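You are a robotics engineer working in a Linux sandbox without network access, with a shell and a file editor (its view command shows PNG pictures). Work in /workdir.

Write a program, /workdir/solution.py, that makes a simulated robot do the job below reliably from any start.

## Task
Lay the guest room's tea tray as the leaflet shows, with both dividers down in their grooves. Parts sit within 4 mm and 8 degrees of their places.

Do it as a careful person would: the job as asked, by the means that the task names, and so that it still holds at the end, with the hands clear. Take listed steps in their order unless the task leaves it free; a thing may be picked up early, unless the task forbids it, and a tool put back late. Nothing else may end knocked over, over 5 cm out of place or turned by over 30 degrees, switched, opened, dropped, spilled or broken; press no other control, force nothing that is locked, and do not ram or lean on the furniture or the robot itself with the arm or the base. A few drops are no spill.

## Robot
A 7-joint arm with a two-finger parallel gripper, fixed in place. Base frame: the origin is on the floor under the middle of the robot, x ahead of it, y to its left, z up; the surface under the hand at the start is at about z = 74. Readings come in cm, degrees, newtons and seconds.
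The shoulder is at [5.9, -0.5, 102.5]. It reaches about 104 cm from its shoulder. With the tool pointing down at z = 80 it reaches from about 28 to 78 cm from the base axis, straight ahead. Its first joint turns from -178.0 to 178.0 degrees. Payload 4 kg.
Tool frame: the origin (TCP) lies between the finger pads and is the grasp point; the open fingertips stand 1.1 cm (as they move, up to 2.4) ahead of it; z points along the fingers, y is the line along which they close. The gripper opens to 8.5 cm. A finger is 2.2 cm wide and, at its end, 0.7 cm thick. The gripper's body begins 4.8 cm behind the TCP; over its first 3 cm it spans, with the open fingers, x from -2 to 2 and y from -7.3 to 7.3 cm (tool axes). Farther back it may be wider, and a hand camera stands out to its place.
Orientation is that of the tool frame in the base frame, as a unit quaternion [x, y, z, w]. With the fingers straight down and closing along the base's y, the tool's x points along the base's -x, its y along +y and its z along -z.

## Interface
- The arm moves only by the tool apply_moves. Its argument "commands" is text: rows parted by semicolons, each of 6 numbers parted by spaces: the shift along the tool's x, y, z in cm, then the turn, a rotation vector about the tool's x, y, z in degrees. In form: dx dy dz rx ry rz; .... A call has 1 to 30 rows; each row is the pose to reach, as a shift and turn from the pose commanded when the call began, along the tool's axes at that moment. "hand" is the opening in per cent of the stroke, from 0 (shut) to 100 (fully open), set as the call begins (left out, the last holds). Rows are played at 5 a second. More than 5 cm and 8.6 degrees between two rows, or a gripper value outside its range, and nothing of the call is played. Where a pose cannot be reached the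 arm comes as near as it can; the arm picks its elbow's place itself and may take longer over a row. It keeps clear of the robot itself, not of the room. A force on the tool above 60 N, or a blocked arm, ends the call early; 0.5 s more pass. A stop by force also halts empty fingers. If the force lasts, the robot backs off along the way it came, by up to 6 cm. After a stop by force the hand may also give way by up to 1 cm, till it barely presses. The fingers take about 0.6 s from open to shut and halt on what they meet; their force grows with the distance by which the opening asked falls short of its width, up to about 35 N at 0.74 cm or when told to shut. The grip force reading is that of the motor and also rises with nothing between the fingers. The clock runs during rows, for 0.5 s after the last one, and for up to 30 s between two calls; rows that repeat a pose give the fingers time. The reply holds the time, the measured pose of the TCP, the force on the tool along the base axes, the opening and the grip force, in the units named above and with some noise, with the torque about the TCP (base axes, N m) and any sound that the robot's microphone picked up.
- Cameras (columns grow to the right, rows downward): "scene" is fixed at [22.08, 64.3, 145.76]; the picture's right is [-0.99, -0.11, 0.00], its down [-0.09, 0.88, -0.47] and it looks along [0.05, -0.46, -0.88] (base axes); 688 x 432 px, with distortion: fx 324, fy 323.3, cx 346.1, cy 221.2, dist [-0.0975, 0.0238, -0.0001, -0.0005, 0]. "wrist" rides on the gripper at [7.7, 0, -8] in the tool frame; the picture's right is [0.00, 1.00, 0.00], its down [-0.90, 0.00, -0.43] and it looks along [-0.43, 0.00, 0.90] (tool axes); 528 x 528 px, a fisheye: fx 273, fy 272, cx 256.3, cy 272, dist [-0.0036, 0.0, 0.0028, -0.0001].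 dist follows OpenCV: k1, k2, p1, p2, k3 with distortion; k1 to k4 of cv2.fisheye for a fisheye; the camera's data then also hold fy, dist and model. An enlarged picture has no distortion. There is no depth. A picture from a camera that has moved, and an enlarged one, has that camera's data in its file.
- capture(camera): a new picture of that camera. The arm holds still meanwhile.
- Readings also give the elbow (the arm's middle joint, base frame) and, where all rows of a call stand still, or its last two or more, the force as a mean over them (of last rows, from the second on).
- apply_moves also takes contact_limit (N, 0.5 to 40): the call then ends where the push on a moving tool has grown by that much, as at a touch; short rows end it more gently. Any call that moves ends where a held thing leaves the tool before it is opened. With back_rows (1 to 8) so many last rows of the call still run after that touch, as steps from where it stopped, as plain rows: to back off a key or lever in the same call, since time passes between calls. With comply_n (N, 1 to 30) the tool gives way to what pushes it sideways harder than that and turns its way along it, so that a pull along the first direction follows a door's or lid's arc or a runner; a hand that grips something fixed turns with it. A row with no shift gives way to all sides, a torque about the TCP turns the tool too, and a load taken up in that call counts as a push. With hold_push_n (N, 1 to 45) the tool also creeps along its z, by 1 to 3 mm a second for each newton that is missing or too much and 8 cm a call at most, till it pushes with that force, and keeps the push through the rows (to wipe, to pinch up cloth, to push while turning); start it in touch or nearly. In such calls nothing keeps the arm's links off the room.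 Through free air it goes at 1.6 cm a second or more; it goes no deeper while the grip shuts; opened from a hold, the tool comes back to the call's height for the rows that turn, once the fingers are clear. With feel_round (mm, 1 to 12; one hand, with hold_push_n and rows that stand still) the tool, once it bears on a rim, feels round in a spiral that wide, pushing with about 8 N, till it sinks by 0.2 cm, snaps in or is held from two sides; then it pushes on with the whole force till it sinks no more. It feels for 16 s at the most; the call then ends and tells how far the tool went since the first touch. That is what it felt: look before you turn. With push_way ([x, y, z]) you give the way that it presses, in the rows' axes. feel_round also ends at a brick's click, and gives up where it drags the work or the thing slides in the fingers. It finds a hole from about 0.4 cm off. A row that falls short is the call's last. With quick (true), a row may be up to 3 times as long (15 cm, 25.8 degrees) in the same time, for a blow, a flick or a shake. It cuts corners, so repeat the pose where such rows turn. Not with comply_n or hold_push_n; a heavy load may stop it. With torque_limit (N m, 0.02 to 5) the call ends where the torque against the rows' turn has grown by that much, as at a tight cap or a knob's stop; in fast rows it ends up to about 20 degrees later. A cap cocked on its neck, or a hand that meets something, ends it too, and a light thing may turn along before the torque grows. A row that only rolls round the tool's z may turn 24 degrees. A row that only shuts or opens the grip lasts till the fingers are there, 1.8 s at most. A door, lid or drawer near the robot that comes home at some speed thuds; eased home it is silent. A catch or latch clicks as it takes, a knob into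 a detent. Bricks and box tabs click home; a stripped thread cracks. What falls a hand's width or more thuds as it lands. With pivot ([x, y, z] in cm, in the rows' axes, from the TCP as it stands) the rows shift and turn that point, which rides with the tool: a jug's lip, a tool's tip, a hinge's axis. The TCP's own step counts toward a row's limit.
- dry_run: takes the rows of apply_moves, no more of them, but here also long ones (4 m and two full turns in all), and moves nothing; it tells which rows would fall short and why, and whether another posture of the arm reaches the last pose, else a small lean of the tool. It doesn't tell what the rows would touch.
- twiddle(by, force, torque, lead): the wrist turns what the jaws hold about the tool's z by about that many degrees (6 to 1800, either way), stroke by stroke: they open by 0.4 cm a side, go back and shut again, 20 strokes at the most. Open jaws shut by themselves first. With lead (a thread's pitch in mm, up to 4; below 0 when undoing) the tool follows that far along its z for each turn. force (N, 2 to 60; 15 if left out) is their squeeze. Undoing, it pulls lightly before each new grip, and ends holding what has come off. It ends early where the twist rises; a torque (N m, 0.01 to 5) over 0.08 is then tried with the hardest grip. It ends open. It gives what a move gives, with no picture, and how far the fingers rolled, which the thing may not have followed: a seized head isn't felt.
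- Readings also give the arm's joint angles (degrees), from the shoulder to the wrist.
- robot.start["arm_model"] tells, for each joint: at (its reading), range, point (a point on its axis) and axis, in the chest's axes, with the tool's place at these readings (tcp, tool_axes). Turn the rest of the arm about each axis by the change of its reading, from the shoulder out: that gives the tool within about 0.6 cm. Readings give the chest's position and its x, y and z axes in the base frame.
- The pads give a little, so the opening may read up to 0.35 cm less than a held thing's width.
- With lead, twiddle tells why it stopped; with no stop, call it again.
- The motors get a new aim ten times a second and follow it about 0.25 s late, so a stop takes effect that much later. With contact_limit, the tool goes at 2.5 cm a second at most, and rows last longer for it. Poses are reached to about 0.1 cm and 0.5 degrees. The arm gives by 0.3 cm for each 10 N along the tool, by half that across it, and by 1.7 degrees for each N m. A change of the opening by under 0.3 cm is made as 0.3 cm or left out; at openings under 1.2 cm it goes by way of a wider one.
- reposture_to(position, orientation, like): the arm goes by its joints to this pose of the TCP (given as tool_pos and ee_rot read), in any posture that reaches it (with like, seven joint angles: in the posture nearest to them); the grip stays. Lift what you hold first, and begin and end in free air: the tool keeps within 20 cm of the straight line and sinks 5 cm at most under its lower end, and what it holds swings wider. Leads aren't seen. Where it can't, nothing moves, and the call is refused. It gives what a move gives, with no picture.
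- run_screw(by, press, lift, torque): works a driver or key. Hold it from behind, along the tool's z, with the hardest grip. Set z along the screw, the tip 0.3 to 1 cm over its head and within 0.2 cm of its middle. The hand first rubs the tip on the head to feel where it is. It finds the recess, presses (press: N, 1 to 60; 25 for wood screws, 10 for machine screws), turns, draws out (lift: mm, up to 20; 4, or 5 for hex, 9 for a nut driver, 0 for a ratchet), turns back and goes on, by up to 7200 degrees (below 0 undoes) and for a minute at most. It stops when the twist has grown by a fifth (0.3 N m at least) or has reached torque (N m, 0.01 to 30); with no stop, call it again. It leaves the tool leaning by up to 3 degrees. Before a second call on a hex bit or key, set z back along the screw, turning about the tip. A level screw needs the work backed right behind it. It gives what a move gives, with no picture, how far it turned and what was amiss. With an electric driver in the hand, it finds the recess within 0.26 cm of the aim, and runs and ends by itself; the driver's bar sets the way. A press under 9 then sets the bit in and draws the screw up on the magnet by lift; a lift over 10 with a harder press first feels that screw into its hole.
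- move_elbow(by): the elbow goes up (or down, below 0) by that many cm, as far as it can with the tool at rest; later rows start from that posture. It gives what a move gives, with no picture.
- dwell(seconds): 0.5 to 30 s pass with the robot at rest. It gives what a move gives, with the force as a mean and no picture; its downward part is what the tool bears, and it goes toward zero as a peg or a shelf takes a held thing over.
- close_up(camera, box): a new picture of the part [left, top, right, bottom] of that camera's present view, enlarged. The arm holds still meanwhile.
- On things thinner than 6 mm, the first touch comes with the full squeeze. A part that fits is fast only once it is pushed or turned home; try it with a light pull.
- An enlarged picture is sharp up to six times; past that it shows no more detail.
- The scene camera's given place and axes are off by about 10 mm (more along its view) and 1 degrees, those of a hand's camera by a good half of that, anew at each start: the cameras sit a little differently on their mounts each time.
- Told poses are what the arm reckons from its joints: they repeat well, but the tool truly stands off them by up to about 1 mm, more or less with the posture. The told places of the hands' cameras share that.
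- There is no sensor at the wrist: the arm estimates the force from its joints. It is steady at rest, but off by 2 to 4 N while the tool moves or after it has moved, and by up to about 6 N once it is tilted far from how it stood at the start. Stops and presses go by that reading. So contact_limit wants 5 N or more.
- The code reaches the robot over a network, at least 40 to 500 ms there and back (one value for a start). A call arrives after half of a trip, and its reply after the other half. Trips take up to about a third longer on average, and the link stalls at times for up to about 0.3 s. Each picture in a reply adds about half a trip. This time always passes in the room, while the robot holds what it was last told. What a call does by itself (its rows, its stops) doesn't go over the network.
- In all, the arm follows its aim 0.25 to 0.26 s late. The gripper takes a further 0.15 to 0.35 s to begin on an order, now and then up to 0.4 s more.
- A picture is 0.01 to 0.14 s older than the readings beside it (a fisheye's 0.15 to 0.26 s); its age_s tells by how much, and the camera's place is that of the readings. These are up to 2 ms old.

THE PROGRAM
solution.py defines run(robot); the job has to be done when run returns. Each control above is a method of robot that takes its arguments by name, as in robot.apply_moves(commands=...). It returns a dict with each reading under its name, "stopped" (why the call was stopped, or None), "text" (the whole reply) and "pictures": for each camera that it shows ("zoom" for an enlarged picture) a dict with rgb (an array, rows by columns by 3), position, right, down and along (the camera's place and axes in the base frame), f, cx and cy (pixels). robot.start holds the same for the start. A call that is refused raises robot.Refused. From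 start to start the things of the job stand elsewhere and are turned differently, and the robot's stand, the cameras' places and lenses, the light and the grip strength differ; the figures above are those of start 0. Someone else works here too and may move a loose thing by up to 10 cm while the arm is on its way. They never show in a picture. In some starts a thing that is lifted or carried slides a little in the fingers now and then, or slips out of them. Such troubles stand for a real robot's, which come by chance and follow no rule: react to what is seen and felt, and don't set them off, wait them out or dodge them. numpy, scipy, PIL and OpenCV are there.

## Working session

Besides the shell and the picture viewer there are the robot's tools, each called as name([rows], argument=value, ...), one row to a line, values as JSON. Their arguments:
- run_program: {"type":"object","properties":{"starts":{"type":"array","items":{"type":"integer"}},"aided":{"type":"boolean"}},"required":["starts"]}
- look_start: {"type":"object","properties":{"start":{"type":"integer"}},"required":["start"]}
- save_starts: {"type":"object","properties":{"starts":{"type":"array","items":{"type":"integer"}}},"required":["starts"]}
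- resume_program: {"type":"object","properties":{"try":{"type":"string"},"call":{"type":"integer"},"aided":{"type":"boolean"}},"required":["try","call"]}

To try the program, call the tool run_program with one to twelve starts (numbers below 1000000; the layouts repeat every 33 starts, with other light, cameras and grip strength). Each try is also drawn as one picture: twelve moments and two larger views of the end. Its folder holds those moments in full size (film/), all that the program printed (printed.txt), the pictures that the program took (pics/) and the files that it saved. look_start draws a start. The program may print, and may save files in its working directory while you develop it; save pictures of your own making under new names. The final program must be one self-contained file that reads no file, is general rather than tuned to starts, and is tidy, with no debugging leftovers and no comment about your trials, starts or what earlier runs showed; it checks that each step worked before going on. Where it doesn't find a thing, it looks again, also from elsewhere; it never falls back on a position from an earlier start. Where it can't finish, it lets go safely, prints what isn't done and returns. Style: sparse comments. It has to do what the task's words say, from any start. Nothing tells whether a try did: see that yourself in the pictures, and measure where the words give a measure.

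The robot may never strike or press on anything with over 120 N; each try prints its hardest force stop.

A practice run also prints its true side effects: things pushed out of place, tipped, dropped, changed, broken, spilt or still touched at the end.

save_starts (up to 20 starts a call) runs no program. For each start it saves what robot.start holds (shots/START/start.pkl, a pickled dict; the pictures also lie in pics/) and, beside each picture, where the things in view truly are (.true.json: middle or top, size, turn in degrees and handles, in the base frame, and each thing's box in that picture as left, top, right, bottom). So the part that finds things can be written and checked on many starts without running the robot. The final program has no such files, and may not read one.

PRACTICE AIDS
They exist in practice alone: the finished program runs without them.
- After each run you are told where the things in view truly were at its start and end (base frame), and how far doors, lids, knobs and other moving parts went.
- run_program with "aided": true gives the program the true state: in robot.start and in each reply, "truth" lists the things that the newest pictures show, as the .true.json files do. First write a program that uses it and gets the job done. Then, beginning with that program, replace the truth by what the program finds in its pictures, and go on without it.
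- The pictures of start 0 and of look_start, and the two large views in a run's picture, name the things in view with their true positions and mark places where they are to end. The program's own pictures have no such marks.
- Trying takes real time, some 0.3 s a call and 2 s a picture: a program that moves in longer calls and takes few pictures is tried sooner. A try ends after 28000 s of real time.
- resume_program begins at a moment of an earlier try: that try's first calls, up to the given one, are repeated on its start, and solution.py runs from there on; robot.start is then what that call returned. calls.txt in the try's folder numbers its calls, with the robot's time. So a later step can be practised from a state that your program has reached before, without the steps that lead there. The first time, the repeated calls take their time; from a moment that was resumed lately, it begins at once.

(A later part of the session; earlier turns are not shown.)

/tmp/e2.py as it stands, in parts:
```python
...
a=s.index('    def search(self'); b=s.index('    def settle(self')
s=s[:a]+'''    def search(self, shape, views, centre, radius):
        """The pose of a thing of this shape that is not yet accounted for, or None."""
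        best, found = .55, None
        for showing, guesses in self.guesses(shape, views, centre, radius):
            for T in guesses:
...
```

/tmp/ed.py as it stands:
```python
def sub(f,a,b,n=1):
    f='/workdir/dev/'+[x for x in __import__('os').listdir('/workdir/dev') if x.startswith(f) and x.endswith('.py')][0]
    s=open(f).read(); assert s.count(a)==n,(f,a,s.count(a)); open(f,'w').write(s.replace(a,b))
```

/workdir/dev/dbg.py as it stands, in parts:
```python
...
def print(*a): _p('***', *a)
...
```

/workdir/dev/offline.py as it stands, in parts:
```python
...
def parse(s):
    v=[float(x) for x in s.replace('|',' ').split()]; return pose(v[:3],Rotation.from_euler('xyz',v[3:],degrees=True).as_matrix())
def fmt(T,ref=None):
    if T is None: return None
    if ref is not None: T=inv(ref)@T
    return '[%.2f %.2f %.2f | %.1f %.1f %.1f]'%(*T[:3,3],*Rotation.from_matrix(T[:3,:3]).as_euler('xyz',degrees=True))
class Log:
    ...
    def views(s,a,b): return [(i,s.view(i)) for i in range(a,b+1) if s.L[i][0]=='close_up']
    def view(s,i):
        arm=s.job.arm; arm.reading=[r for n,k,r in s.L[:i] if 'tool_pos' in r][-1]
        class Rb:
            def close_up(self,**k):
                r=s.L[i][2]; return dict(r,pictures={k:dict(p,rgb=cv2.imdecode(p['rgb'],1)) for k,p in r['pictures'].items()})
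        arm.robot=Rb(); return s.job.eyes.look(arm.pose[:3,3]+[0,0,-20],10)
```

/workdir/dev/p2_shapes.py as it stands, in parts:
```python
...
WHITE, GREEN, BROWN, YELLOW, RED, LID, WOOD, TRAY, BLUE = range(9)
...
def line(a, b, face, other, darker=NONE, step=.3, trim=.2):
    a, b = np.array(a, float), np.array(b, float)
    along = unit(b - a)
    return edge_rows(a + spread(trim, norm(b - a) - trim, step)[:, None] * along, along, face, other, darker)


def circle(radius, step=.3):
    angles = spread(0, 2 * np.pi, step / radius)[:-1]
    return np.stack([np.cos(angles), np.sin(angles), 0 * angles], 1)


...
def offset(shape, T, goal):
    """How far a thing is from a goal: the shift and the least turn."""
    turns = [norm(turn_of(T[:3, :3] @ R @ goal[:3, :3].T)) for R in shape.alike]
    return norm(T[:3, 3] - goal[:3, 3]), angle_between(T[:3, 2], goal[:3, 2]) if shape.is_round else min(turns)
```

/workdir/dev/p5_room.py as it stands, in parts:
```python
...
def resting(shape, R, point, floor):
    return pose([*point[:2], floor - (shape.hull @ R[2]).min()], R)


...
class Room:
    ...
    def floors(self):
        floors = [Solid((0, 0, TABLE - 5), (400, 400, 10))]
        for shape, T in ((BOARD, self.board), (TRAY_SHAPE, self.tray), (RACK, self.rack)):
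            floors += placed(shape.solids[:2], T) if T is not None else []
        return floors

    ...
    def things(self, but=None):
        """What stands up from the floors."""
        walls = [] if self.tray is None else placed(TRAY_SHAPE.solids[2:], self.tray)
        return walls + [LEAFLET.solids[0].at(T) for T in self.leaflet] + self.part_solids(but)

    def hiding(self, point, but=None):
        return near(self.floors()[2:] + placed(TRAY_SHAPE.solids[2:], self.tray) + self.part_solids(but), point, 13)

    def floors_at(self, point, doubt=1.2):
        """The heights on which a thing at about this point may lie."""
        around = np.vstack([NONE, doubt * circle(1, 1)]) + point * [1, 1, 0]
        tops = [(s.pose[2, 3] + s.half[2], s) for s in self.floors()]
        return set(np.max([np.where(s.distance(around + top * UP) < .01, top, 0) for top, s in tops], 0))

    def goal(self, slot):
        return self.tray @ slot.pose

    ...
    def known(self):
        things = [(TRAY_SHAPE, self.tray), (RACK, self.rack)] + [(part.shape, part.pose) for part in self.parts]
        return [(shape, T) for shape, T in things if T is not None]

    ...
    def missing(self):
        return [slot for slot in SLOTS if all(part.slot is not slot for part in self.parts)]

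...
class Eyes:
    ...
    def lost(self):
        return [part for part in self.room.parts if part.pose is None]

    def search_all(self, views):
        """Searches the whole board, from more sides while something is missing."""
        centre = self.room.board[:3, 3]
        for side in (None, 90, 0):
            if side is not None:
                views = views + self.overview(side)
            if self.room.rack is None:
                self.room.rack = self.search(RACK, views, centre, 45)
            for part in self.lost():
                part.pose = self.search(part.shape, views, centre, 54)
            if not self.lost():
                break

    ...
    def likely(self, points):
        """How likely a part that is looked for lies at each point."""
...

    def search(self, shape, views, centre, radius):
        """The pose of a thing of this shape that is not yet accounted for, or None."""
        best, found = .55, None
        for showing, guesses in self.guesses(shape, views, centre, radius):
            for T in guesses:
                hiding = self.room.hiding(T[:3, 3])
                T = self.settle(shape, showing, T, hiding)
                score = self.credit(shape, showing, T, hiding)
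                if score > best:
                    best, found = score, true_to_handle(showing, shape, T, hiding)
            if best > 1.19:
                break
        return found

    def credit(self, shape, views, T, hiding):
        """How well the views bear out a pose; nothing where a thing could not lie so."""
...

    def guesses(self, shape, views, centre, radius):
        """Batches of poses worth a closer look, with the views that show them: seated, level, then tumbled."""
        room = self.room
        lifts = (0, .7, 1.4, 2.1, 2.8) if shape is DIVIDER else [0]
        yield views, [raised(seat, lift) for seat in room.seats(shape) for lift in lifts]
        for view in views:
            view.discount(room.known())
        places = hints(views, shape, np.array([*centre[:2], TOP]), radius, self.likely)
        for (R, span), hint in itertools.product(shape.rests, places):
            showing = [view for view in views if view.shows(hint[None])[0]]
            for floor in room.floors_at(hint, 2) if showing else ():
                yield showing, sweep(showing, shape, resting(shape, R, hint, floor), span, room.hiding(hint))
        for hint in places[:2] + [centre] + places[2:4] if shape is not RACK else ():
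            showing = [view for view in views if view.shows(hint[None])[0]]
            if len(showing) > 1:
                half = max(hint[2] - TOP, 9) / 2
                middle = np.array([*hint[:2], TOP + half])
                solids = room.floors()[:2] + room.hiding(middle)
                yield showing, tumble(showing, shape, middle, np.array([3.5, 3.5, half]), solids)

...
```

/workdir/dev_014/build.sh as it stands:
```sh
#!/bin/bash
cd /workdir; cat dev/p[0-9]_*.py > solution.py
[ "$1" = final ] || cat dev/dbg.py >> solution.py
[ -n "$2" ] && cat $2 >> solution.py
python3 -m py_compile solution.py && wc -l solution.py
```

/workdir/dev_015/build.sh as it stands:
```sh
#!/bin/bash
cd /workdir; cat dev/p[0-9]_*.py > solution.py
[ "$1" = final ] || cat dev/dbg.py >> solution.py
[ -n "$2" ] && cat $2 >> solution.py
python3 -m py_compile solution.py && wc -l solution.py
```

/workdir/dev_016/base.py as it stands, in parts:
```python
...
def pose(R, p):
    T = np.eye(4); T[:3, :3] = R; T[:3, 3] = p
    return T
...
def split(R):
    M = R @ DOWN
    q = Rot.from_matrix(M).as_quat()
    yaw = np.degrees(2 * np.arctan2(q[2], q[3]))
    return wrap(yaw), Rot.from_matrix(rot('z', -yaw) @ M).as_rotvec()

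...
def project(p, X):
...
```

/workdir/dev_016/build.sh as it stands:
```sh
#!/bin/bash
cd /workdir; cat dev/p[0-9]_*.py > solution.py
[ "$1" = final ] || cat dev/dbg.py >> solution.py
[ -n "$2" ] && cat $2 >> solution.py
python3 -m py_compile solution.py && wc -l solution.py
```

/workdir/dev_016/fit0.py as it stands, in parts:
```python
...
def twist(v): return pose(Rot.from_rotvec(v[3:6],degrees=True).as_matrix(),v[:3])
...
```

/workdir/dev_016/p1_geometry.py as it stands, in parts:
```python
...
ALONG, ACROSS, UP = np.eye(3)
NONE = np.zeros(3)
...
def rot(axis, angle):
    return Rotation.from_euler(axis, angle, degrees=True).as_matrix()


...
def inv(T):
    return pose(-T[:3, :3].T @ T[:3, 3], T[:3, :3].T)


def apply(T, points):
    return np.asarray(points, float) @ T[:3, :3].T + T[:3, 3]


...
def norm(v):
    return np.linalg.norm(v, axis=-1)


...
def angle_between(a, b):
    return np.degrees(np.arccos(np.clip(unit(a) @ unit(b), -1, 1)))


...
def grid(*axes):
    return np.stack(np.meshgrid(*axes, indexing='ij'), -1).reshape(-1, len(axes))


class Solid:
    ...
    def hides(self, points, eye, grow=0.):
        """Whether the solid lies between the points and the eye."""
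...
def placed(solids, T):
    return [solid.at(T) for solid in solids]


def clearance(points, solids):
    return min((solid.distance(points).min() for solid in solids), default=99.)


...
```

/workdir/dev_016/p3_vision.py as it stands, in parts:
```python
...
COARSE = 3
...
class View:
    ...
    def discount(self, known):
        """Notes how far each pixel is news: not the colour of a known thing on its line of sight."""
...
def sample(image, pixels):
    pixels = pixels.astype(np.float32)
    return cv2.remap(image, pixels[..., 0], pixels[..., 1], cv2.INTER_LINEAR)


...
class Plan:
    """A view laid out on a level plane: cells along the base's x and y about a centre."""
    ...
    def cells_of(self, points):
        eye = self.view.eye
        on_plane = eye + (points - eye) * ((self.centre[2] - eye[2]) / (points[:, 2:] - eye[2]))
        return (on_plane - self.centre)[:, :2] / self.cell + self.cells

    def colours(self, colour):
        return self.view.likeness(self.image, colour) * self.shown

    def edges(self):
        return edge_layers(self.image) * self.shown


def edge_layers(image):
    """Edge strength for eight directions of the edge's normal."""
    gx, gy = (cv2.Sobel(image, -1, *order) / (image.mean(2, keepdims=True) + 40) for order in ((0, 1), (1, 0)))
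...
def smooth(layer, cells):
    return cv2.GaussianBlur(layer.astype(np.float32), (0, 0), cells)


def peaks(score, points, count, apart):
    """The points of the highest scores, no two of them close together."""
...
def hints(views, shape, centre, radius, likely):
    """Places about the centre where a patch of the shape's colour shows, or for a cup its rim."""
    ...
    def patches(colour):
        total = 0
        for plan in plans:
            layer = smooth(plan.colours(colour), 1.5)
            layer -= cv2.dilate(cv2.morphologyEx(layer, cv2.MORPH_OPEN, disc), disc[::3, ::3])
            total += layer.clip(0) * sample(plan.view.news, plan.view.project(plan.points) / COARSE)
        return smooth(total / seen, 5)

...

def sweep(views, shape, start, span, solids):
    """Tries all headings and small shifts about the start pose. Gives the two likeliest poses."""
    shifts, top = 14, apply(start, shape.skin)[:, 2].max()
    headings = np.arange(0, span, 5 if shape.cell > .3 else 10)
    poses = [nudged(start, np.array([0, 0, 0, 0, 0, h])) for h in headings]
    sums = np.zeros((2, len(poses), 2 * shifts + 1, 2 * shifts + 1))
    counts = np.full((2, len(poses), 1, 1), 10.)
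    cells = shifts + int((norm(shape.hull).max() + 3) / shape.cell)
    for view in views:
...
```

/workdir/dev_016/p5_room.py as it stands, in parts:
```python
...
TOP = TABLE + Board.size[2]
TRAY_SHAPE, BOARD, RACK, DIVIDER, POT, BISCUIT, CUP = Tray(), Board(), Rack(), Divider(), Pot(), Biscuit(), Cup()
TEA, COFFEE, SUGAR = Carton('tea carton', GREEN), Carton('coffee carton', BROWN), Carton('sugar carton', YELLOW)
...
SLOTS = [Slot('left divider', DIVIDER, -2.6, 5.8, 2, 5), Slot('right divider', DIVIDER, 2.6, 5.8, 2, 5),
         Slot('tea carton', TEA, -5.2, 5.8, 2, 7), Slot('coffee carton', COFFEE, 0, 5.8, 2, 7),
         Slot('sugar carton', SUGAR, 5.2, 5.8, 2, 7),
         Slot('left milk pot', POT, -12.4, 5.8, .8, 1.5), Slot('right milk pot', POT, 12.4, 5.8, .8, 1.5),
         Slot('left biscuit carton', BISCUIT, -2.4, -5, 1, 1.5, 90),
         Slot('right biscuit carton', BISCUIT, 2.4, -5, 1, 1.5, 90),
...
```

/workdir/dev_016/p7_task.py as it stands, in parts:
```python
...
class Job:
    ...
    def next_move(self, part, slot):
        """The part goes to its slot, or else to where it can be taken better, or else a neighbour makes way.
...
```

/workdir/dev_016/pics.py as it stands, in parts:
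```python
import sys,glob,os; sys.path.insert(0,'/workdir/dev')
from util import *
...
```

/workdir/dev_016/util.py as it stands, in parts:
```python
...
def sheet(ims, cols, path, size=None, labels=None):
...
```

View /tmp/a.png

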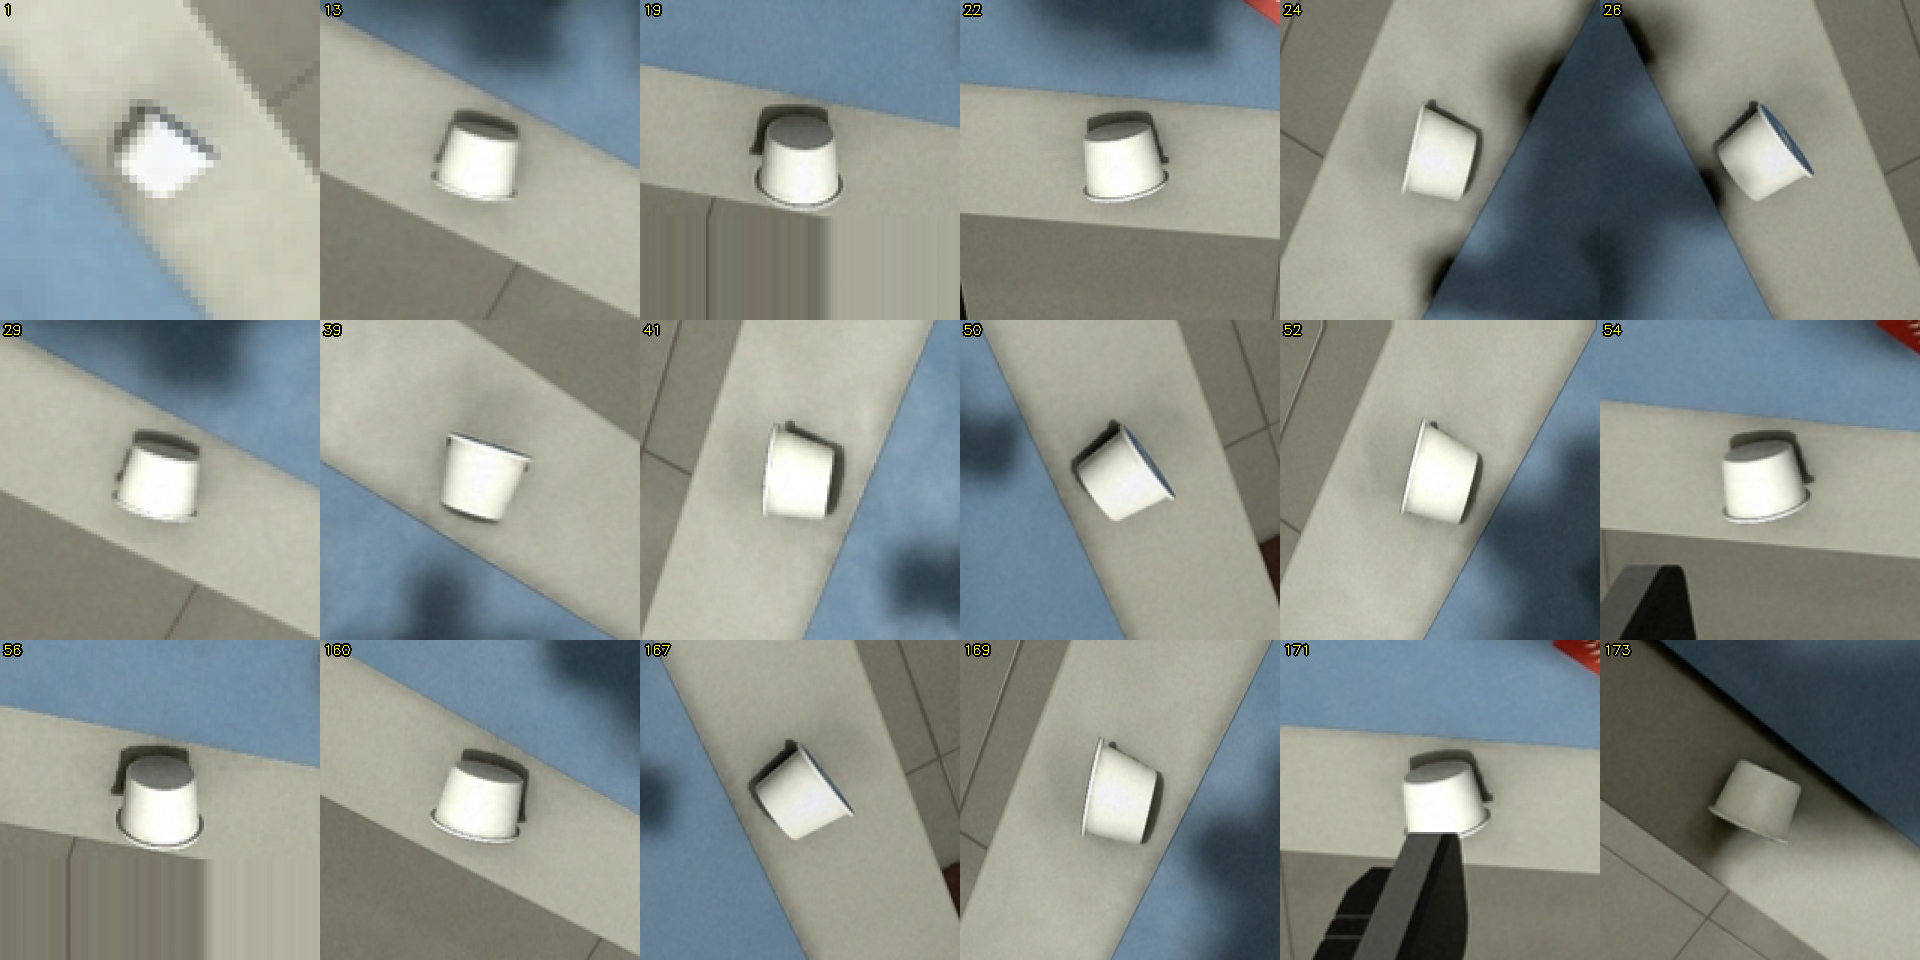

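```bash
cd /workdir; cat > /tmp/bl.py <<'E'
import sys; sys.path.insert(0,'/workdir/dev')
from offline import *
g=Log('017_start21'); r=g.room; e=g.job.eyes
r.parts[6].pose=None; r.parts[8].pose=r.tray@parse('-31.62 -9.45 0.90 | 0.0 -0.0 -30.2')
c=r.board[:3,3]; ims=[]
for ks in ((13,15,17),(29,31,33,35,37,39)):
    vs=[g.view(k) for k in ks]
    t=time.time()
    plans=[Plan(v,c+1.75*UP,180,.3) for v in vs]; seen=np.maximum(sum(p.shown for p in plans),1)
    tot=0
    for p in plans:
        v=p.view; small=v.image[::COARSE,::COARSE]
        pixels = COARSE * grid(*map(np.arange, small.shape[:2]))[:, ::-1]
        ends = apply(v.pose, 80 * np.c_[(pixels - v.centre) / v.f, np.ones(len(pixels))])
        bare=~np.any([s.hides(ends,v.eye,.5) for sh,T in r.known() for s in placed(sh.solids,T)],0).reshape(small.shape[:2])
        tot=tot+p.edges()*(sample(bare.astype(np.float32),v.project(p.points)/COARSE)>.99)
    E=[smooth(l,4) for l in tot/seen]
    blob=sum(np.sqrt(a*b) for a,b in zip(E[:4],E[4:]))*e.likely(plans[0].points)
    P=peaks(blob,plans[0].points,8,3.5); print(time.time()-t)
    for q in P: print(np.round(apply(inv(r.tray),q),1), '%.3f'%blob[tuple(np.round(plans[0].cells_of(q[None])[0]).astype(int))])
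    ims+= [sum(p.image*p.shown[...,None] for p in plans)/seen[...,None], np.clip(blob*1500,0,255)]
sheet(ims,4,'/tmp/a.png',480)
E
python3 /tmp/bl.py
```

```text
0.5679311752319336
[-32.9  -3.5   1.8] 0.615
[-36.1  -1.6   1.8] 0.547
[-31.2 -20.1   1.8] 0.480
[-39.9  -1.2   1.8] 0.457
[38.2 17.8  1.8] 0.425
[-26.3 -20.7   1.8] 0.424
[ -6.4 -22.    1.8] 0.408
[38.4 -6.2  1.8] 0.392
0.996553897857666
[-36.5  -1.6   1.8] 0.647
[-31.4  -3.3   1.8] 0.568
[-36.1   5.2   1.8] 0.559
[-32.7   8.1   1.8] 0.497
[38.4 18.   1.8] 0.433
[-39.7  -3.1   1.8] 0.426
[-33.3  -0.1   1.8] 0.396
[-29.5  -0.1   1.8] 0.382
```

View /tmp/a.png

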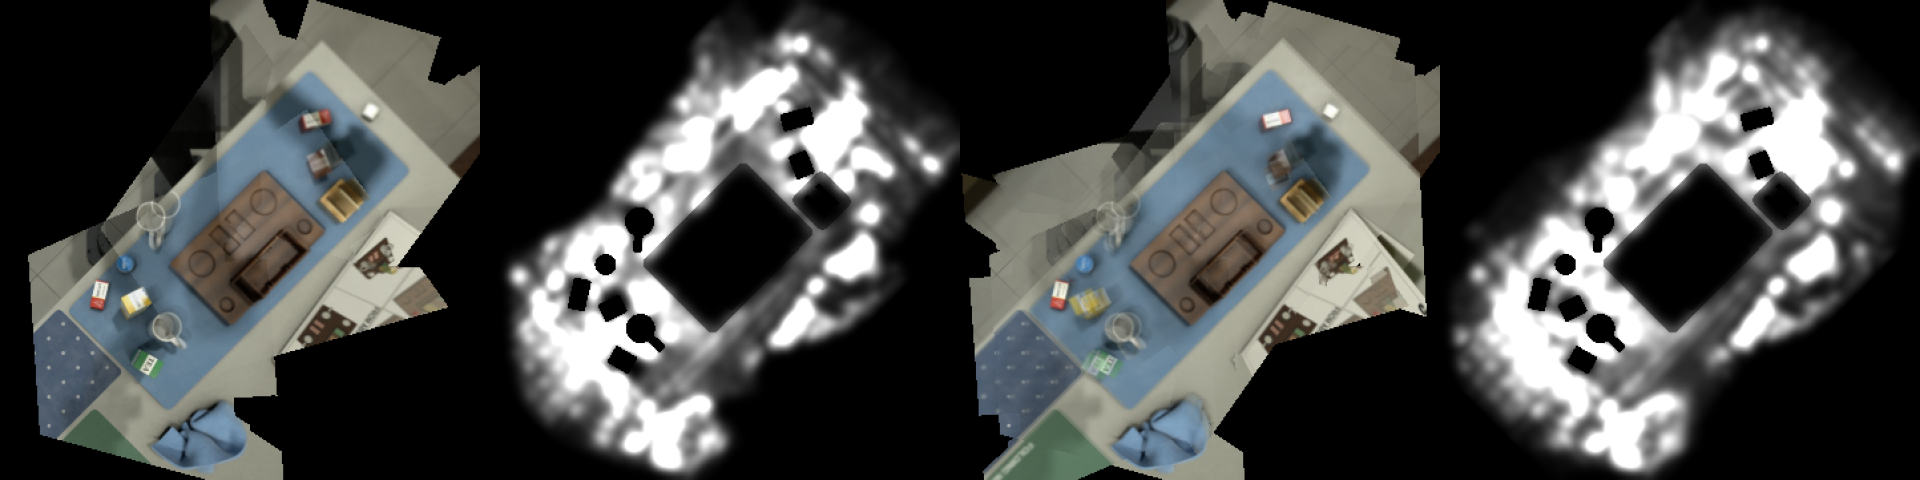

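```bash
cd /workdir; cat > /tmp/bl.py <<'E'
import sys; sys.path.insert(0,'/workdir/dev')
from offline import *
g=Log('017_start21'); r=g.room; e=g.job.eyes
r.parts[6].pose=None; r.parts[8].pose=r.tray@parse('-31.62 -9.45 0.90 | 0.0 -0.0 -30.2')
c=r.board[:3,3]; ims=[]
for ks in ((13,15,17),(29,31,33,35,37,39)):
    vs=[g.view(k) for k in ks]
    for v in vs: v.discount(r.known())
    t=time.time()
    plans=[Plan(v,c+1.75*UP,180,.3) for v in vs]; seen=np.maximum(sum(p.shown for p in plans),1)
    tot=0; disc=cv2.getStructuringElement(cv2.MORPH_ELLIPSE,(15,15))
    for p in plans:
        b=smooth(np.log(p.image.min(2)+20),1.5)
        tot=tot+cv2.morphologyEx(b,cv2.MORPH_TOPHAT,disc).clip(0,.3)*p.colours(WHITE)*sample(p.view.news,p.view.project(p.points)/COARSE)
    blob=smooth(tot/seen,4)*e.likely(plans[0].points)
    P=peaks(blob,plans[0].points,8,3.5); print(time.time()-t)
    for q in P: print(np.round(apply(inv(r.tray),q),1), '%.3f'%blob[tuple(np.round(plans[0].cells_of(q[None])[0]).astype(int))])
    ims+= [sum(p.image*p.shown[...,None] for p in plans)/seen[...,None], np.clip(blob*2500,0,255)]
sheet(ims,4,'/tmp/a.png',480)
E
python3 /tmp/bl.py
```

```text
0.41421079635620117
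[ -4.1 -20.1   1.8] 0.210
[ 23.3 -20.4   1.8] 0.206
[-24.2 -19.9   1.8] 0.201
[ -7.5 -21.4   1.8] 0.194
[ 27.1 -20.4   1.8] 0.192
[ -0.5 -19.9   1.8] 0.187
[-15.7 -19.9   1.8] 0.185
[ 30.7 -20.2   1.8] 0.176
0.5589561462402344
[-17.2 -20.1   1.8] 0.191
[ 19.7 -20.2   1.8] 0.188
[-30.2 -19.9   1.8] 0.175
[-20.8 -19.9   1.8] 0.175
[-24.6 -19.9   1.8] 0.174
[ 23.3 -20.4   1.8] 0.173
[ -5.1 -19.9   1.8] 0.170
[-34.  -19.9   1.8] 0.168
```

View /tmp/a.png

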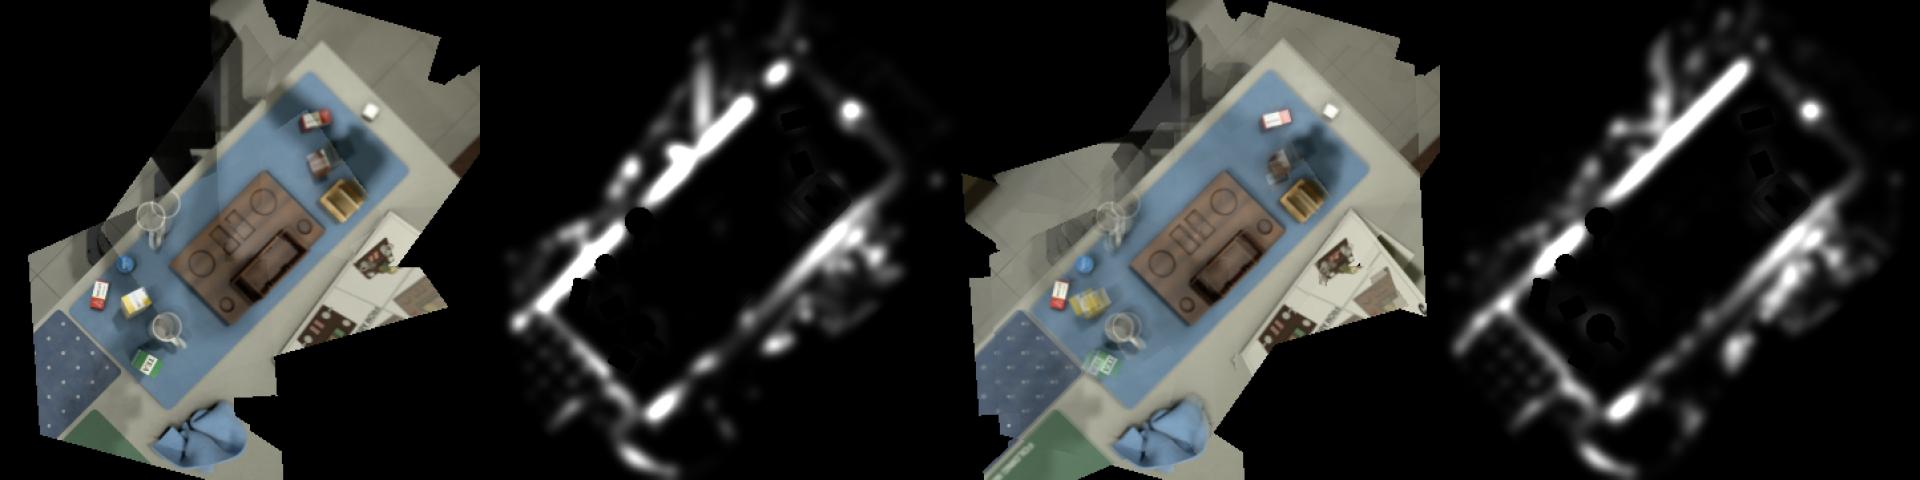

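```bash
cd /workdir; python3 - <<'E'
s=open('/tmp/bl.py').read()
s=s.replace("disc=cv2.getStructuringElement(cv2.MORPH_ELLIPSE,(15,15))","bars=[cv2.line(np.zeros((33,33),np.uint8),np.rint(16+o[:2]).astype(int),np.rint(16-o[:2]).astype(int),1) for o in 16*circle(1,np.pi/12)[:12]]")
s=s.replace("cv2.morphologyEx(b,cv2.MORPH_TOPHAT,disc).clip(0,.3)","np.min([cv2.morphologyEx(b,cv2.MORPH_TOPHAT,bar) for bar in bars],0).clip(0,.3)")
open('/tmp/bl.py','w').write(s)
E
python3 /tmp/bl.py
```

```text
0.37003469467163086
[-41.4  -2.2   1.8] 0.123
[  1.4 -19.7   1.8] 0.087
[ 8.3 22.7  1.8] 0.078
[-25.2  18.5   1.8] 0.068
[-26.9  23.6   1.8] 0.066
[ 15.2 -20.4   1.8] 0.052
[ -2.2 -19.9   1.8] 0.046
[-28.4  20.4   1.8] 0.044
0.6081039905548096
[-41.4  -2.2   1.8] 0.118
[ 9.4 23.8  1.8] 0.086
[-16.  -24.8   1.8] 0.063
[ 37.7 -20.    1.8] 0.059
[-11.6  21.    1.8] 0.056
[41.6  3.3  1.8] 0.046
[-13.2 -19.9   1.8] 0.046
[ 25.  -20.    1.8] 0.043
```

View /tmp/a.png

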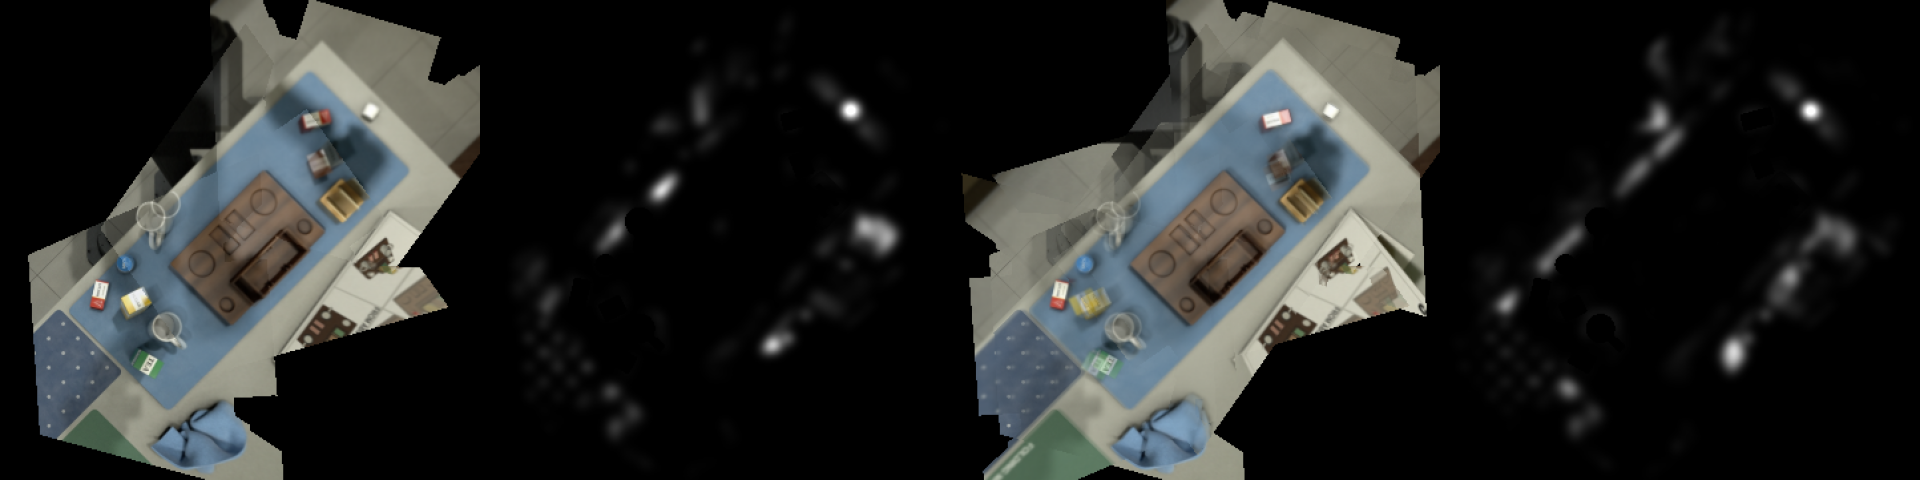

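```bash
cd /workdir; python3 - <<'E'
import sys; sys.path.insert(0,'/tmp')
from ed import sub
sub('p3','''    def edges(self):
        return edge_layers(self.image) * self.shown
''','''    def edges(self):
        return edge_layers(self.image) * self.shown

    def news(self):
        return sample(self.view.news, self.view.project(self.points) / COARSE)
''')
sub('p3','''layer.clip(0) * sample(plan.view.news, plan.view.project(plan.points) / COARSE)''','''layer.clip(0) * plan.news()''')
sub('p3','''def sweep(views, shape, start, span, solids):''','''def bright_spots(views, centre, radius, likely):
    """Places about the centre where something small and white stands out, even from the pale table."""
    plans, total = [Plan(view, centre + 2 * UP, int(radius / .3), .3) for view in views], 0
    ends = np.rint(16 * circle(1, np.pi / 12)[:12, :2]).astype(int)
    bars = [cv2.line(np.zeros((33, 33), np.uint8), 16 + end, 16 - end, 1) for end in ends]
    for plan in plans:
        light = smooth(np.log(plan.image.min(2) + 20), 1.5)
        excess = np.min([cv2.morphologyEx(light, cv2.MORPH_TOPHAT, bar) for bar in bars], 0)
        total += excess.clip(0, .3) * plan.colours(WHITE) * plan.news()
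    score = smooth(total / np.maximum(sum(plan.shown for plan in plans), 1), 4)
    return peaks(score * likely(plans[0].points), plans[0].points, 3, 3.5)


def sweep(views, shape, start, span, solids):''')
sub('p5','''        """Searches the whole board, from more sides while something is missing."""''','''        """Searches the whole board, from more sides while something is missing. What is plain to see goes first."""''')
sub('p5','''            for part in self.lost():
                part.pose = self.search(part.shape, views, centre, 54)
''','''            for thorough in (False, True):
                for part in self.lost():
                    part.pose = self.search(part.shape, views, centre, 54, thorough)
''')
sub('p5','''    def search(self, shape, views, centre, radius):
        """The pose of a thing of this shape that is not yet accounted for, or None."""
        best, found = .55, None
        for showing, guesses in self.guesses(shape, views, centre, radius):
''','''    def search(self, shape, views, centre, radius, thorough=True):
        """The pose of a thing of this shape that is not yet accounted for, or None."""
        best, found = .55 if thorough else 1.1, None
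        for showing, guesses in self.guesses(shape, views, centre, radius, thorough):
''')
sub('p5','''    def guesses(self, shape, views, centre, radius):
        """Batches of poses worth a closer look, with the views that show them: seated, level, then tumbled."""
''','''    def guesses(self, shape, views, centre, radius, thorough):
        """Batches of poses to check, with the views that show them: seated, upright and, if thorough, fallen."""
''')
sub('p5','''        places = hints(views, shape, np.array([*centre[:2], TOP]), radius, self.likely)
        for (R, span), hint in itertools.product(shape.rests, places):
''','''        ground = np.array([*centre[:2], TOP])
        places = hints(views, shape, ground, radius, self.likely)
        spots = bright_spots(views, ground, radius, self.likely) if thorough and WHITE in shape.paint else []
        places += [spot for spot in spots if all(norm((spot - place)[:2]) > 1.5 for place in places)]
        for (R, span), hint in itertools.product(shape.rests if thorough else shape.rests[:1], places):
''')
sub('p5','''places[2:4] if shape is not RACK else ():''','''places[2:4] if thorough and shape is not RACK else ():''')
E
cat > /tmp/reg.py <<'E'
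import sys; sys.path.insert(0,'/workdir/dev')
from offline import *
for run in sys.argv[1:]:
    try: g=Log(run)
    except Exception as ex: print(run,'skip'); continue
    r=g.room; e=g.job.eyes; true=[(p.shape,p.pose) for p in r.parts]; rack=r.rack
    for p in r.parts: p.pose=None
    r.rack=None
    vs=[v for i,v in g.views(1,int([l for l in g.tr if 'search' in l][0].split()[0]))][-3:]
    t=time.time(); c=r.board[:3,3]
    r.rack=e.search(RACK,vs,c,45); out=['rack %.2f'%offset(RACK,r.rack,rack)[0] if r.rack is not None else 'RACK NONE']
    for th in (False,True):
      for p in e.lost():
        T=e.search(p.shape,vs,c,54,th)
        if T is None:
            if th: out.append(p.shape.name+' NONE')
            continue
        d=min([offset(p.shape,T,G) for s,G in true if s is p.shape and G is not None],default=(9,9))
        out.append(('T:'+p.shape.name)*th+'%.2f'%e.credit(p.shape,vs,T,r.hiding(T[:3,3]))+('' if d[0]<.4 and d[1]<6 else ' %s OFF %.1f %.0f %s'%(p.shape.name,*d,fmt(T,r.tray))))
        p.pose=T
    print(run,*out,'%.0fs'%(time.time()-t),flush=True)
E
cd runs; ls -d 01[3457]_* | tr '\n' ' '; cd ..; export OMP_NUM_THREADS=1; python3 /tmp/reg.py 017_start{21,16,17,18,19,20,22} > /tmp/r1.txt & python3 /tmp/reg.py $(cd runs; ls -d 014_*) > /tmp/r2.txt; wait; cat /tmp/r1.txt /tmp/r2.txt
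```

```text
013_start0 013_start1 013_start11 013_start14 013_start3 013_start7 014_start35 014_start37 014_start38 014_start39 014_start41 014_start42 014_start45 014_start46 015_start33 015_start34 015_start37 015_start38 015_start39 015_start41 015_start43 015_start45 017_start16 017_start17 017_start18 017_start19 017_start20 017_start21 017_start22 017_start21 rack 0.02 1.26 1.26 1.23 1.18 1.22 1.21 1.24 biscuit carton OFF 3.7 93 [-31.56 -9.58 0.90 | -0.0 0.0 -30.4] 1.26 1.28 1.27 T:milk pot1.19 milk pot OFF 13.2 42 [-41.49 -2.15 0.81 | 0.0 80.0 -164.8] 21s
017_start16 rack 0.02 1.26 1.25 1.25 1.25 1.30 1.22 1.21 1.22 1.18 1.22 1.29 10s
017_start17 rack 0.03 1.26 1.24 1.27 1.16 1.20 1.19 1.16 1.17 1.25 1.22 T:coffee carton1.25 14s
017_start18 rack 0.02 1.26 1.24 1.27 1.14 1.17 1.24 1.26 1.23 1.25 1.25 T:milk pot1.04 24s
017_start19 rack 0.02 1.27 1.22 1.27 1.23 1.20 1.25 1.28 1.26 1.20 1.26 T:coffee carton1.27 13s
017_start20 rack 0.03 1.23 1.20 1.24 1.28 1.17 1.22 1.18 milk pot OFF 0.5 14 [-28.41 -3.62 1.24 | 0.0 0.0 45.0] 1.20 1.27 1.22 1.25 10s
017_start22 rack 0.04 1.25 1.20 1.24 1.27 1.26 1.22 1.26 1.26 1.26 1.23 1.24 9s
014_start35 rack 0.03 1.26 1.25 1.24 1.25 1.28 1.22 1.19 1.28 1.25 1.28 1.21 10s
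014_start37 rack 0.04 1.26 1.22 1.25 1.26 1.29 1.19 1.25 1.27 1.26 1.25 T:milk pot1.07 18s
014_start38 rack 0.04 1.23 1.23 1.26 1.28 1.22 1.21 1.28 1.25 1.28 1.20 T:coffee carton1.28 11s
014_start39 rack 0.02 1.22 1.21 1.25 1.21 1.25 1.20 1.15 1.21 1.18 1.22 1.23 12s
014_start41 rack 0.03 1.24 1.21 1.27 1.12 1.22 1.26 1.15 1.26 1.18 1.23 1.20 13s
014_start42 rack 0.01 1.25 1.22 1.26 1.16 1.27 1.19 1.25 1.15 1.21 1.22 1.23 9s
014_start45 rack 0.01 1.27 1.24 1.25 1.20 1.29 1.17 1.22 1.20 1.27 1.28 1.26 9s
014_start46 rack 0.04 1.25 1.23 1.26 1.30 1.26 1.25 1.23 1.27 1.19 biscuit carton OFF 0.7 1 [-39.93 -11.97 0.29 | 9.8 -6.6 -50.8] 1.25 1.22 9s
```

```bash
cd /workdir; cat > /tmp/pl4.py <<'E'
import sys; sys.path.insert(0,'/workdir/dev')
from offline import *
import glob,os
rng=np.random.default_rng(int(sys.argv[1])); t0=time.time()
G=[]
for run in sys.argv[3:]:
    g=Log(run); g.L=g.L[:1]; G.append((run,g))
stat=collections.Counter()
while time.time()-t0<float(sys.argv[2]):
    run,g=G[rng.integers(len(G))]; r=g.room; j=g.job
    r.leaflet=[r.board@pose((rng.uniform(-10,6),rng.uniform(21,25),-.9),rot('z',rng.uniform(-14,14)))]
    k=rng.choice([2,3,4,5,6,7,8,9,10])
    for i,p in enumerate(r.parts): p.pose,p.slot=(r.goal(SLOTS[i]),SLOTS[i]) if i<k else (None,None)
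    part=r.parts[k]; sh=part.shape
    while True:
        xy=np.array([rng.uniform(-45,42),rng.uniform(-18,26),0])
        if abs(xy[0])<36 and abs(xy[1])<14: continue
        if xy[0]>0 and xy[1]>17: continue
        at=apply(r.board,xy); ri=rng.integers(len(sh.rests))
        if sh in (TEA,COFFEE,SUGAR) and ri==3 or sh is POT and ri==2: continue
        T=resting(sh,rot('z',rng.uniform(0,360))@sh.rests[ri][0],at,max(r.floors_at(at,.1)))
        if clearance(apply(T,sh.hull),r.things(part)+r.floors()[2:])>.1 and clearance(apply(T,sh.hull),r.floors()[:2])>-.01: break
    part.pose=T; s='%s %s rest %d d%.0f '%(run,sh.name,ri,norm((T[:3,3]-j.arm.shoulder)[:2]))+fmt(T,r.board); ok=False
    for _ in range(4):
        try: p,plan,direct=j.next_move(part,SLOTS[k])
        except Trouble: s+=' NONE'; break
        A,B=part.pose@plan.grasp.pose,plan.goal@plan.grasp.pose
        s+=' -> %s c%.0f/%.0f lean %.0f %.0f'%('in' if direct else 'up' if plan.goal[2,2]>.9 else 'lying',plan.cost,plan.grasp.cost,angle_between(A[:3,2],-UP),angle_between(B[:3,2],-UP))
        if direct: ok=True; break
        part.pose=plan.goal
    stat[sh.name.split()[-1] if sh is not BISCUIT else 'biscuit',ri,ok]+=1
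    if not ok: print(s,flush=True)
print(sorted(stat.items()))
E
export OMP_NUM_THREADS=1; python3 /tmp/pl4.py 1 400 017_start{16,17,18,19} > /tmp/r1.txt & python3 /tmp/pl4.py 2 400 017_start{20,21,22} 014_start{35,37} > /tmp/r2.txt; wait; cat /tmp/r1.txt /tmp/r2.txt | cut -c1-900
```

```text
017_start19 sugar carton rest 2 d76 [-32.98 15.01 2.30 | 90.0 0.0 111.7] NONE
017_start18 tea carton rest 1 d92 [-43.18 23.76 0.81 | 140.4 90.0 0.0] NONE
017_start18 cup rest 2 d85 [35.39 16.86 2.80 | -90.0 21.0 -127.3] NONE
017_start18 cup rest 2 d92 [-39.96 24.78 1.91 | -90.0 21.0 4.4] NONE
017_start18 coffee carton rest 1 d90 [-35.99 24.59 0.81 | 166.7 90.0 0.0] NONE
017_start18 cup rest 0 d75 [-0.47 15.95 3.20 | 0.0 0.0 163.0] NONE
017_start18 biscuit carton rest 0 d76 [4.31 16.21 0.90 | 0.0 0.0 173.8] NONE
017_start18 biscuit carton rest 2 d75 [3.39 15.77 3.10 | -122.1 90.0 0.0] NONE
017_start18 tea carton rest 2 d78 [16.58 16.20 2.30 | 90.0 0.0 74.0] NONE
[(('biscuit', np.int64(0), False), 1), (('biscuit', np.int64(0), True), 9), (('biscuit', np.int64(1), True), 8), (('biscuit', np.int64(2), False), 1), (('biscuit', np.int64(2), True), 13), (('carton', np.int64(0), True), 27), (('carton', np.int64(1), False), 2), (('carton', np.int64(1), True), 15), (('carton', np.int64(2), False), 2), (('carton', np.int64(2), True), 8), (('cup', np.int64(0), False), 1), (('cup', np.int64(0), True), 21), (('cup', np.int64(1), True), 8), (('cup', np.int64(2), False), 2), (('cup', np.int64(2), True), 19), (('pot', np.int64(0), True), 17), (('pot', np.int64(1), True), 25)]
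014_start35 cup rest 1 d78 [-44.72 21.90 1.90 | 90.0 21.0 -73.5] NONE
017_start22 coffee carton rest 0 d87 [-34.77 24.58 3.52 | 0.0 0.0 133.1] NONE
017_start20 coffee carton rest 2 d74 [22.42 16.01 2.30 | 90.0 0.0 47.9] NONE
017_start20 milk pot rest 1 d80 [-39.98 25.65 0.78 | -0.0 80.0 23.1] NONE
017_start20 sugar carton rest 2 d74 [-34.53 21.60 1.39 | 90.0 0.0 101.7] NONE
017_start22 sugar carton rest 1 d81 [-37.03 16.72 1.70 | 140.8 90.0 0.0] NONE
[(('biscuit', np.int64(0), True), 21), (('biscuit', np.int64(1), True), 12), (('biscuit', np.int64(2), True), 13), (('carton', np.int64(0), False), 1), (('carton', np.int64(0), True), 30), (('carton', np.int64(1), False), 1), (('carton', np.int64(1), True), 22), (('carton', np.int64(2), False), 2), (('carton', np.int64(2), True), 24), (('cup', np.int64(0), True), 15), (('cup', np.int64(1), False), 1), (('cup', np.int64(1), True), 13), (('cup', np.int64(2), True), 12), (('pot', np.int64(0), True), 20), (('pot', np.int64(1), False), 1), (('pot', np.int64(1), True), 11)]<sys>:0: UserWarning: Gimbal lock detected. Setting third angle to zero since it is not possible to uniquely determine all angles.
<sys>:0: UserWarning: Gimbal lock detected. Setting third angle to zero since it is not possible to uniquely determine all angles.
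```

```bash
cd /workdir; for f in dev/p[0-9]_*.py; do diff -q $f dev_016/$(basename $f); done; cat > /tmp/sp.py <<'E'
import sys; sys.path.insert(0,'/workdir/dev')
from offline import *
import glob,os,warnings; warnings.simplefilter('ignore')
seen={}
for d in sorted(glob.glob('/workdir/runs/01[0-7]_start*'),reverse=True):
    run=os.path.basename(d); lay=int(run.split('start')[1])%33
    if lay in seen or not os.path.exists(d+'/log.pkl'): continue
    try: g=Log(run)
    except Exception: continue
    r=g.room; seen[lay]=run
    P=[(norm((p.pose[:3,3]-g.job.arm.shoulder)[:2]),p.shape.name,np.round(apply(inv(r.board),p.pose[:3,3]),1)) for p in r.parts if p.pose is not None]
    P.sort(key=lambda x:-x[0])
    print(lay,run,'tray d%.0f'%norm((r.tray[:3,3]-g.job.arm.shoulder)[:2]),'far:',*['%s d%.0f %s'%(n,d,q) for d,n,q in P[:2]],'near d%.0f'%P[-1][0])
E
python3 /tmp/sp.py | sort -n
```

```text
Files dev/p2_shapes.py and dev_016/p2_shapes.py differ
Files dev/p3_vision.py and dev_016/p3_vision.py differ
Files dev/p5_room.py and dev_016/p5_room.py differ
0 016_start33 tray d47 far: milk pot d67 [-24.9  16.7   1.2] biscuit carton d65 [-34.3   9.5   0.9] near d39
1 016_start34 tray d52 far: milk pot d69 [-19.8  16.3   1.2] divider d65 [-24.3  10.    3.1] near d34
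2 016_start35 tray d47 far: coffee carton d65 [-33.9  12.7   4.4] cup d63 [22.3 13.2  3.2] near d39
3 016_start36 tray d52 far: milk pot d69 [-37.7   7.5   1.2] cup d66 [35.   7.6  3.2] near d43
4 015_start37 tray d47 far: cup d67 [29.4 10.9  3.2] tea carton d57 [30.1 -2.   4.4] near d33
5 016_start38 tray d53 far: coffee carton d71 [-44.5  13.9   0.8] cup d69 [24.8  8.9  3.2] near d32
6 015_start39 tray d52 far: cup d72 [31.4 11.1  3.2] biscuit carton d70 [-27.7  18.1   0.8] near d37
7 016_start40 tray d57 far: coffee carton d79 [-34.2  16.3   4.4] cup d73 [30.6 13.2  3.2] near d47
8 015_start41 tray d58 far: cup d80 [35.1 10.   3.2] tea carton d68 [23.4  3.9  4.4] near d39
9 016_start42 tray d62 far: biscuit carton d82 [34.1 10.8  0.9] coffee carton d78 [-32.3  14.8   4.4] near d47
10 015_start43 tray d63 far: cup d85 [32.6 12.6  3.2] tea carton d73 [29.6  0.6  4.4] near d46
11 016_start44 tray d52 far: cup d65 [25.4  8.8  3.2] divider d63 [-24.3  10.    3.1] near d36
12 015_start45 tray d62 far: divider d74 [-24.3  10.    3.1] cup d73 [23.6 10.8  3.2] near d44
13 014_start46 tray d57 far: cup d75 [27.4 11.5  3.2] divider d66 [-24.3  10.    3.1] near d46
14 013_start14 tray d52 far: tea carton d72 [34.1 12.5  4.4] coffee carton d69 [-37.9  10.2   4.4] near d35
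15 012_start15 tray d53 far: sugar carton d78 [33.5 13.2  4.4] tea carton d72 [32.4  7.3  4.4] near d35
16 017_start16 tray d47 far: cup d64 [29.3 11.7  3.2] milk pot d61 [-7.6 16.4  1.2] near d30
17 017_start17 tray d52 far: coffee carton d78 [-32.6  22.8   0.8] cup d70 [30.9 11.6  3.2] near d45
18 017_start18 tray d62 far: cup d78 [28.3 11.8  3.2] coffee carton d76 [-16.1  15.8   4.4] near d47
19 017_start19 tray d57 far: coffee carton d83 [-32.8  23.5   0.8] cup d73 [24.1 13.3  3.2] near d40
20 017_start20 tray d53 far: cup d73 [32.3  7.7  3.2] coffee carton d66 [-37.6  11.3   4.4] near d37
21 017_start21 tray d47 far: tea carton d64 [34.7  3.5  4.4] cup d57 [26.8  1.4  3.2] near d33
22 017_start22 tray d57 far: coffee carton d74 [-31.3  11.9   4.4] divider d69 [-24.3  10.    3. ] near d48
```

```bash
cd /workdir; cat > /tmp/why2.py <<'E'
import sys; sys.path.insert(0,'/workdir/dev')
from offline import *
import warnings; warnings.simplefilter('ignore')
for run,lf in (('017_start17',(-1.27,24.87,-3.1)),('017_start19',(5.63,22.17,-.1))):
    g=Log(run); r=g.room; j=g.job
    r.leaflet=[r.board@pose((*lf[:2],-.9),rot('z',lf[2]))]
    part=next(p for p in r.parts if p.shape is COFFEE)
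    for p,s in zip(r.parts[:3],SLOTS): p.pose=r.goal(s); p.slot=s
    s=run+fmt(part.pose,r.board)
    for _ in range(4):
        t=time.time()
        try: p,plan,direct=j.next_move(part,SLOTS[3])
        except Trouble: s+=' NONE'; break
        A,B=p.pose@plan.grasp.pose,plan.goal@plan.grasp.pose
        s+='\n -> %s %s c%.0f/%.0f w%.1f lean %.0f %.0f twist %.0f %.0f %.1fs'%(p.shape.name,'in' if direct else 'up' if plan.goal[2,2]>.9 else 'lying',plan.cost,plan.grasp.cost,plan.grasp.width,angle_between(A[:3,2],-UP),angle_between(B[:3,2],-UP),j.arm.twist(A),j.arm.twist(B),time.time()-t)
        if direct: break
        p.pose=plan.goal
    print(s)
print(g.L[0][2]['arm_model']['range'])
E
python3 /tmp/why2.py
```

```text
017_start17[-32.61 22.77 0.81 | -123.7 90.0 0.0]
 -> coffee carton lying c148/6 w4.6 lean 23 23 twist 13 69 7.9s
 -> coffee carton in c107/6 w4.6 lean 30 60 twist 45 118 0.1s
017_start19[-32.77 23.51 0.81 | -89.9 90.0 0.0]
 -> coffee carton lying c167/6 w4.6 lean 30 30 twist -25 118 6.3s
 -> coffee carton in c103/6 w4.6 lean 30 60 twist 91 116 0.2s
[[-175.0, 175.0], [-126.0, 126.0], [-175.0, 175.0], [2.0, 145.0], [-175.0, 175.0], [-117.0, 117.0], [-175.0, 175.0]]
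```

```bash
cd /workdir; bash dev/build.sh dev; rm -rf dev_019; mkdir dev_019; cp dev/p[0-9]_*.py dev/dbg.py dev_019/; cat /tmp/sm.py | head -30; df -h /workdir | tail -1
```

```text
1909 solution.py
import sys; sys.path.insert(0,'/workdir/dev')
from replay import *
g=replay(sys.argv[1],int(sys.argv[2]) if len(sys.argv)>2 else 10**9,src='/tmp/s_dev.py')
print('\n'.join(l[:170] for l in g['_state']['lines'] if 'INSPECT' in l or '***' in l or 'Trace' in l or 'UNT' in l or 'search' in l))
/dev/vda        252G  6.2G   75G   8% /
```

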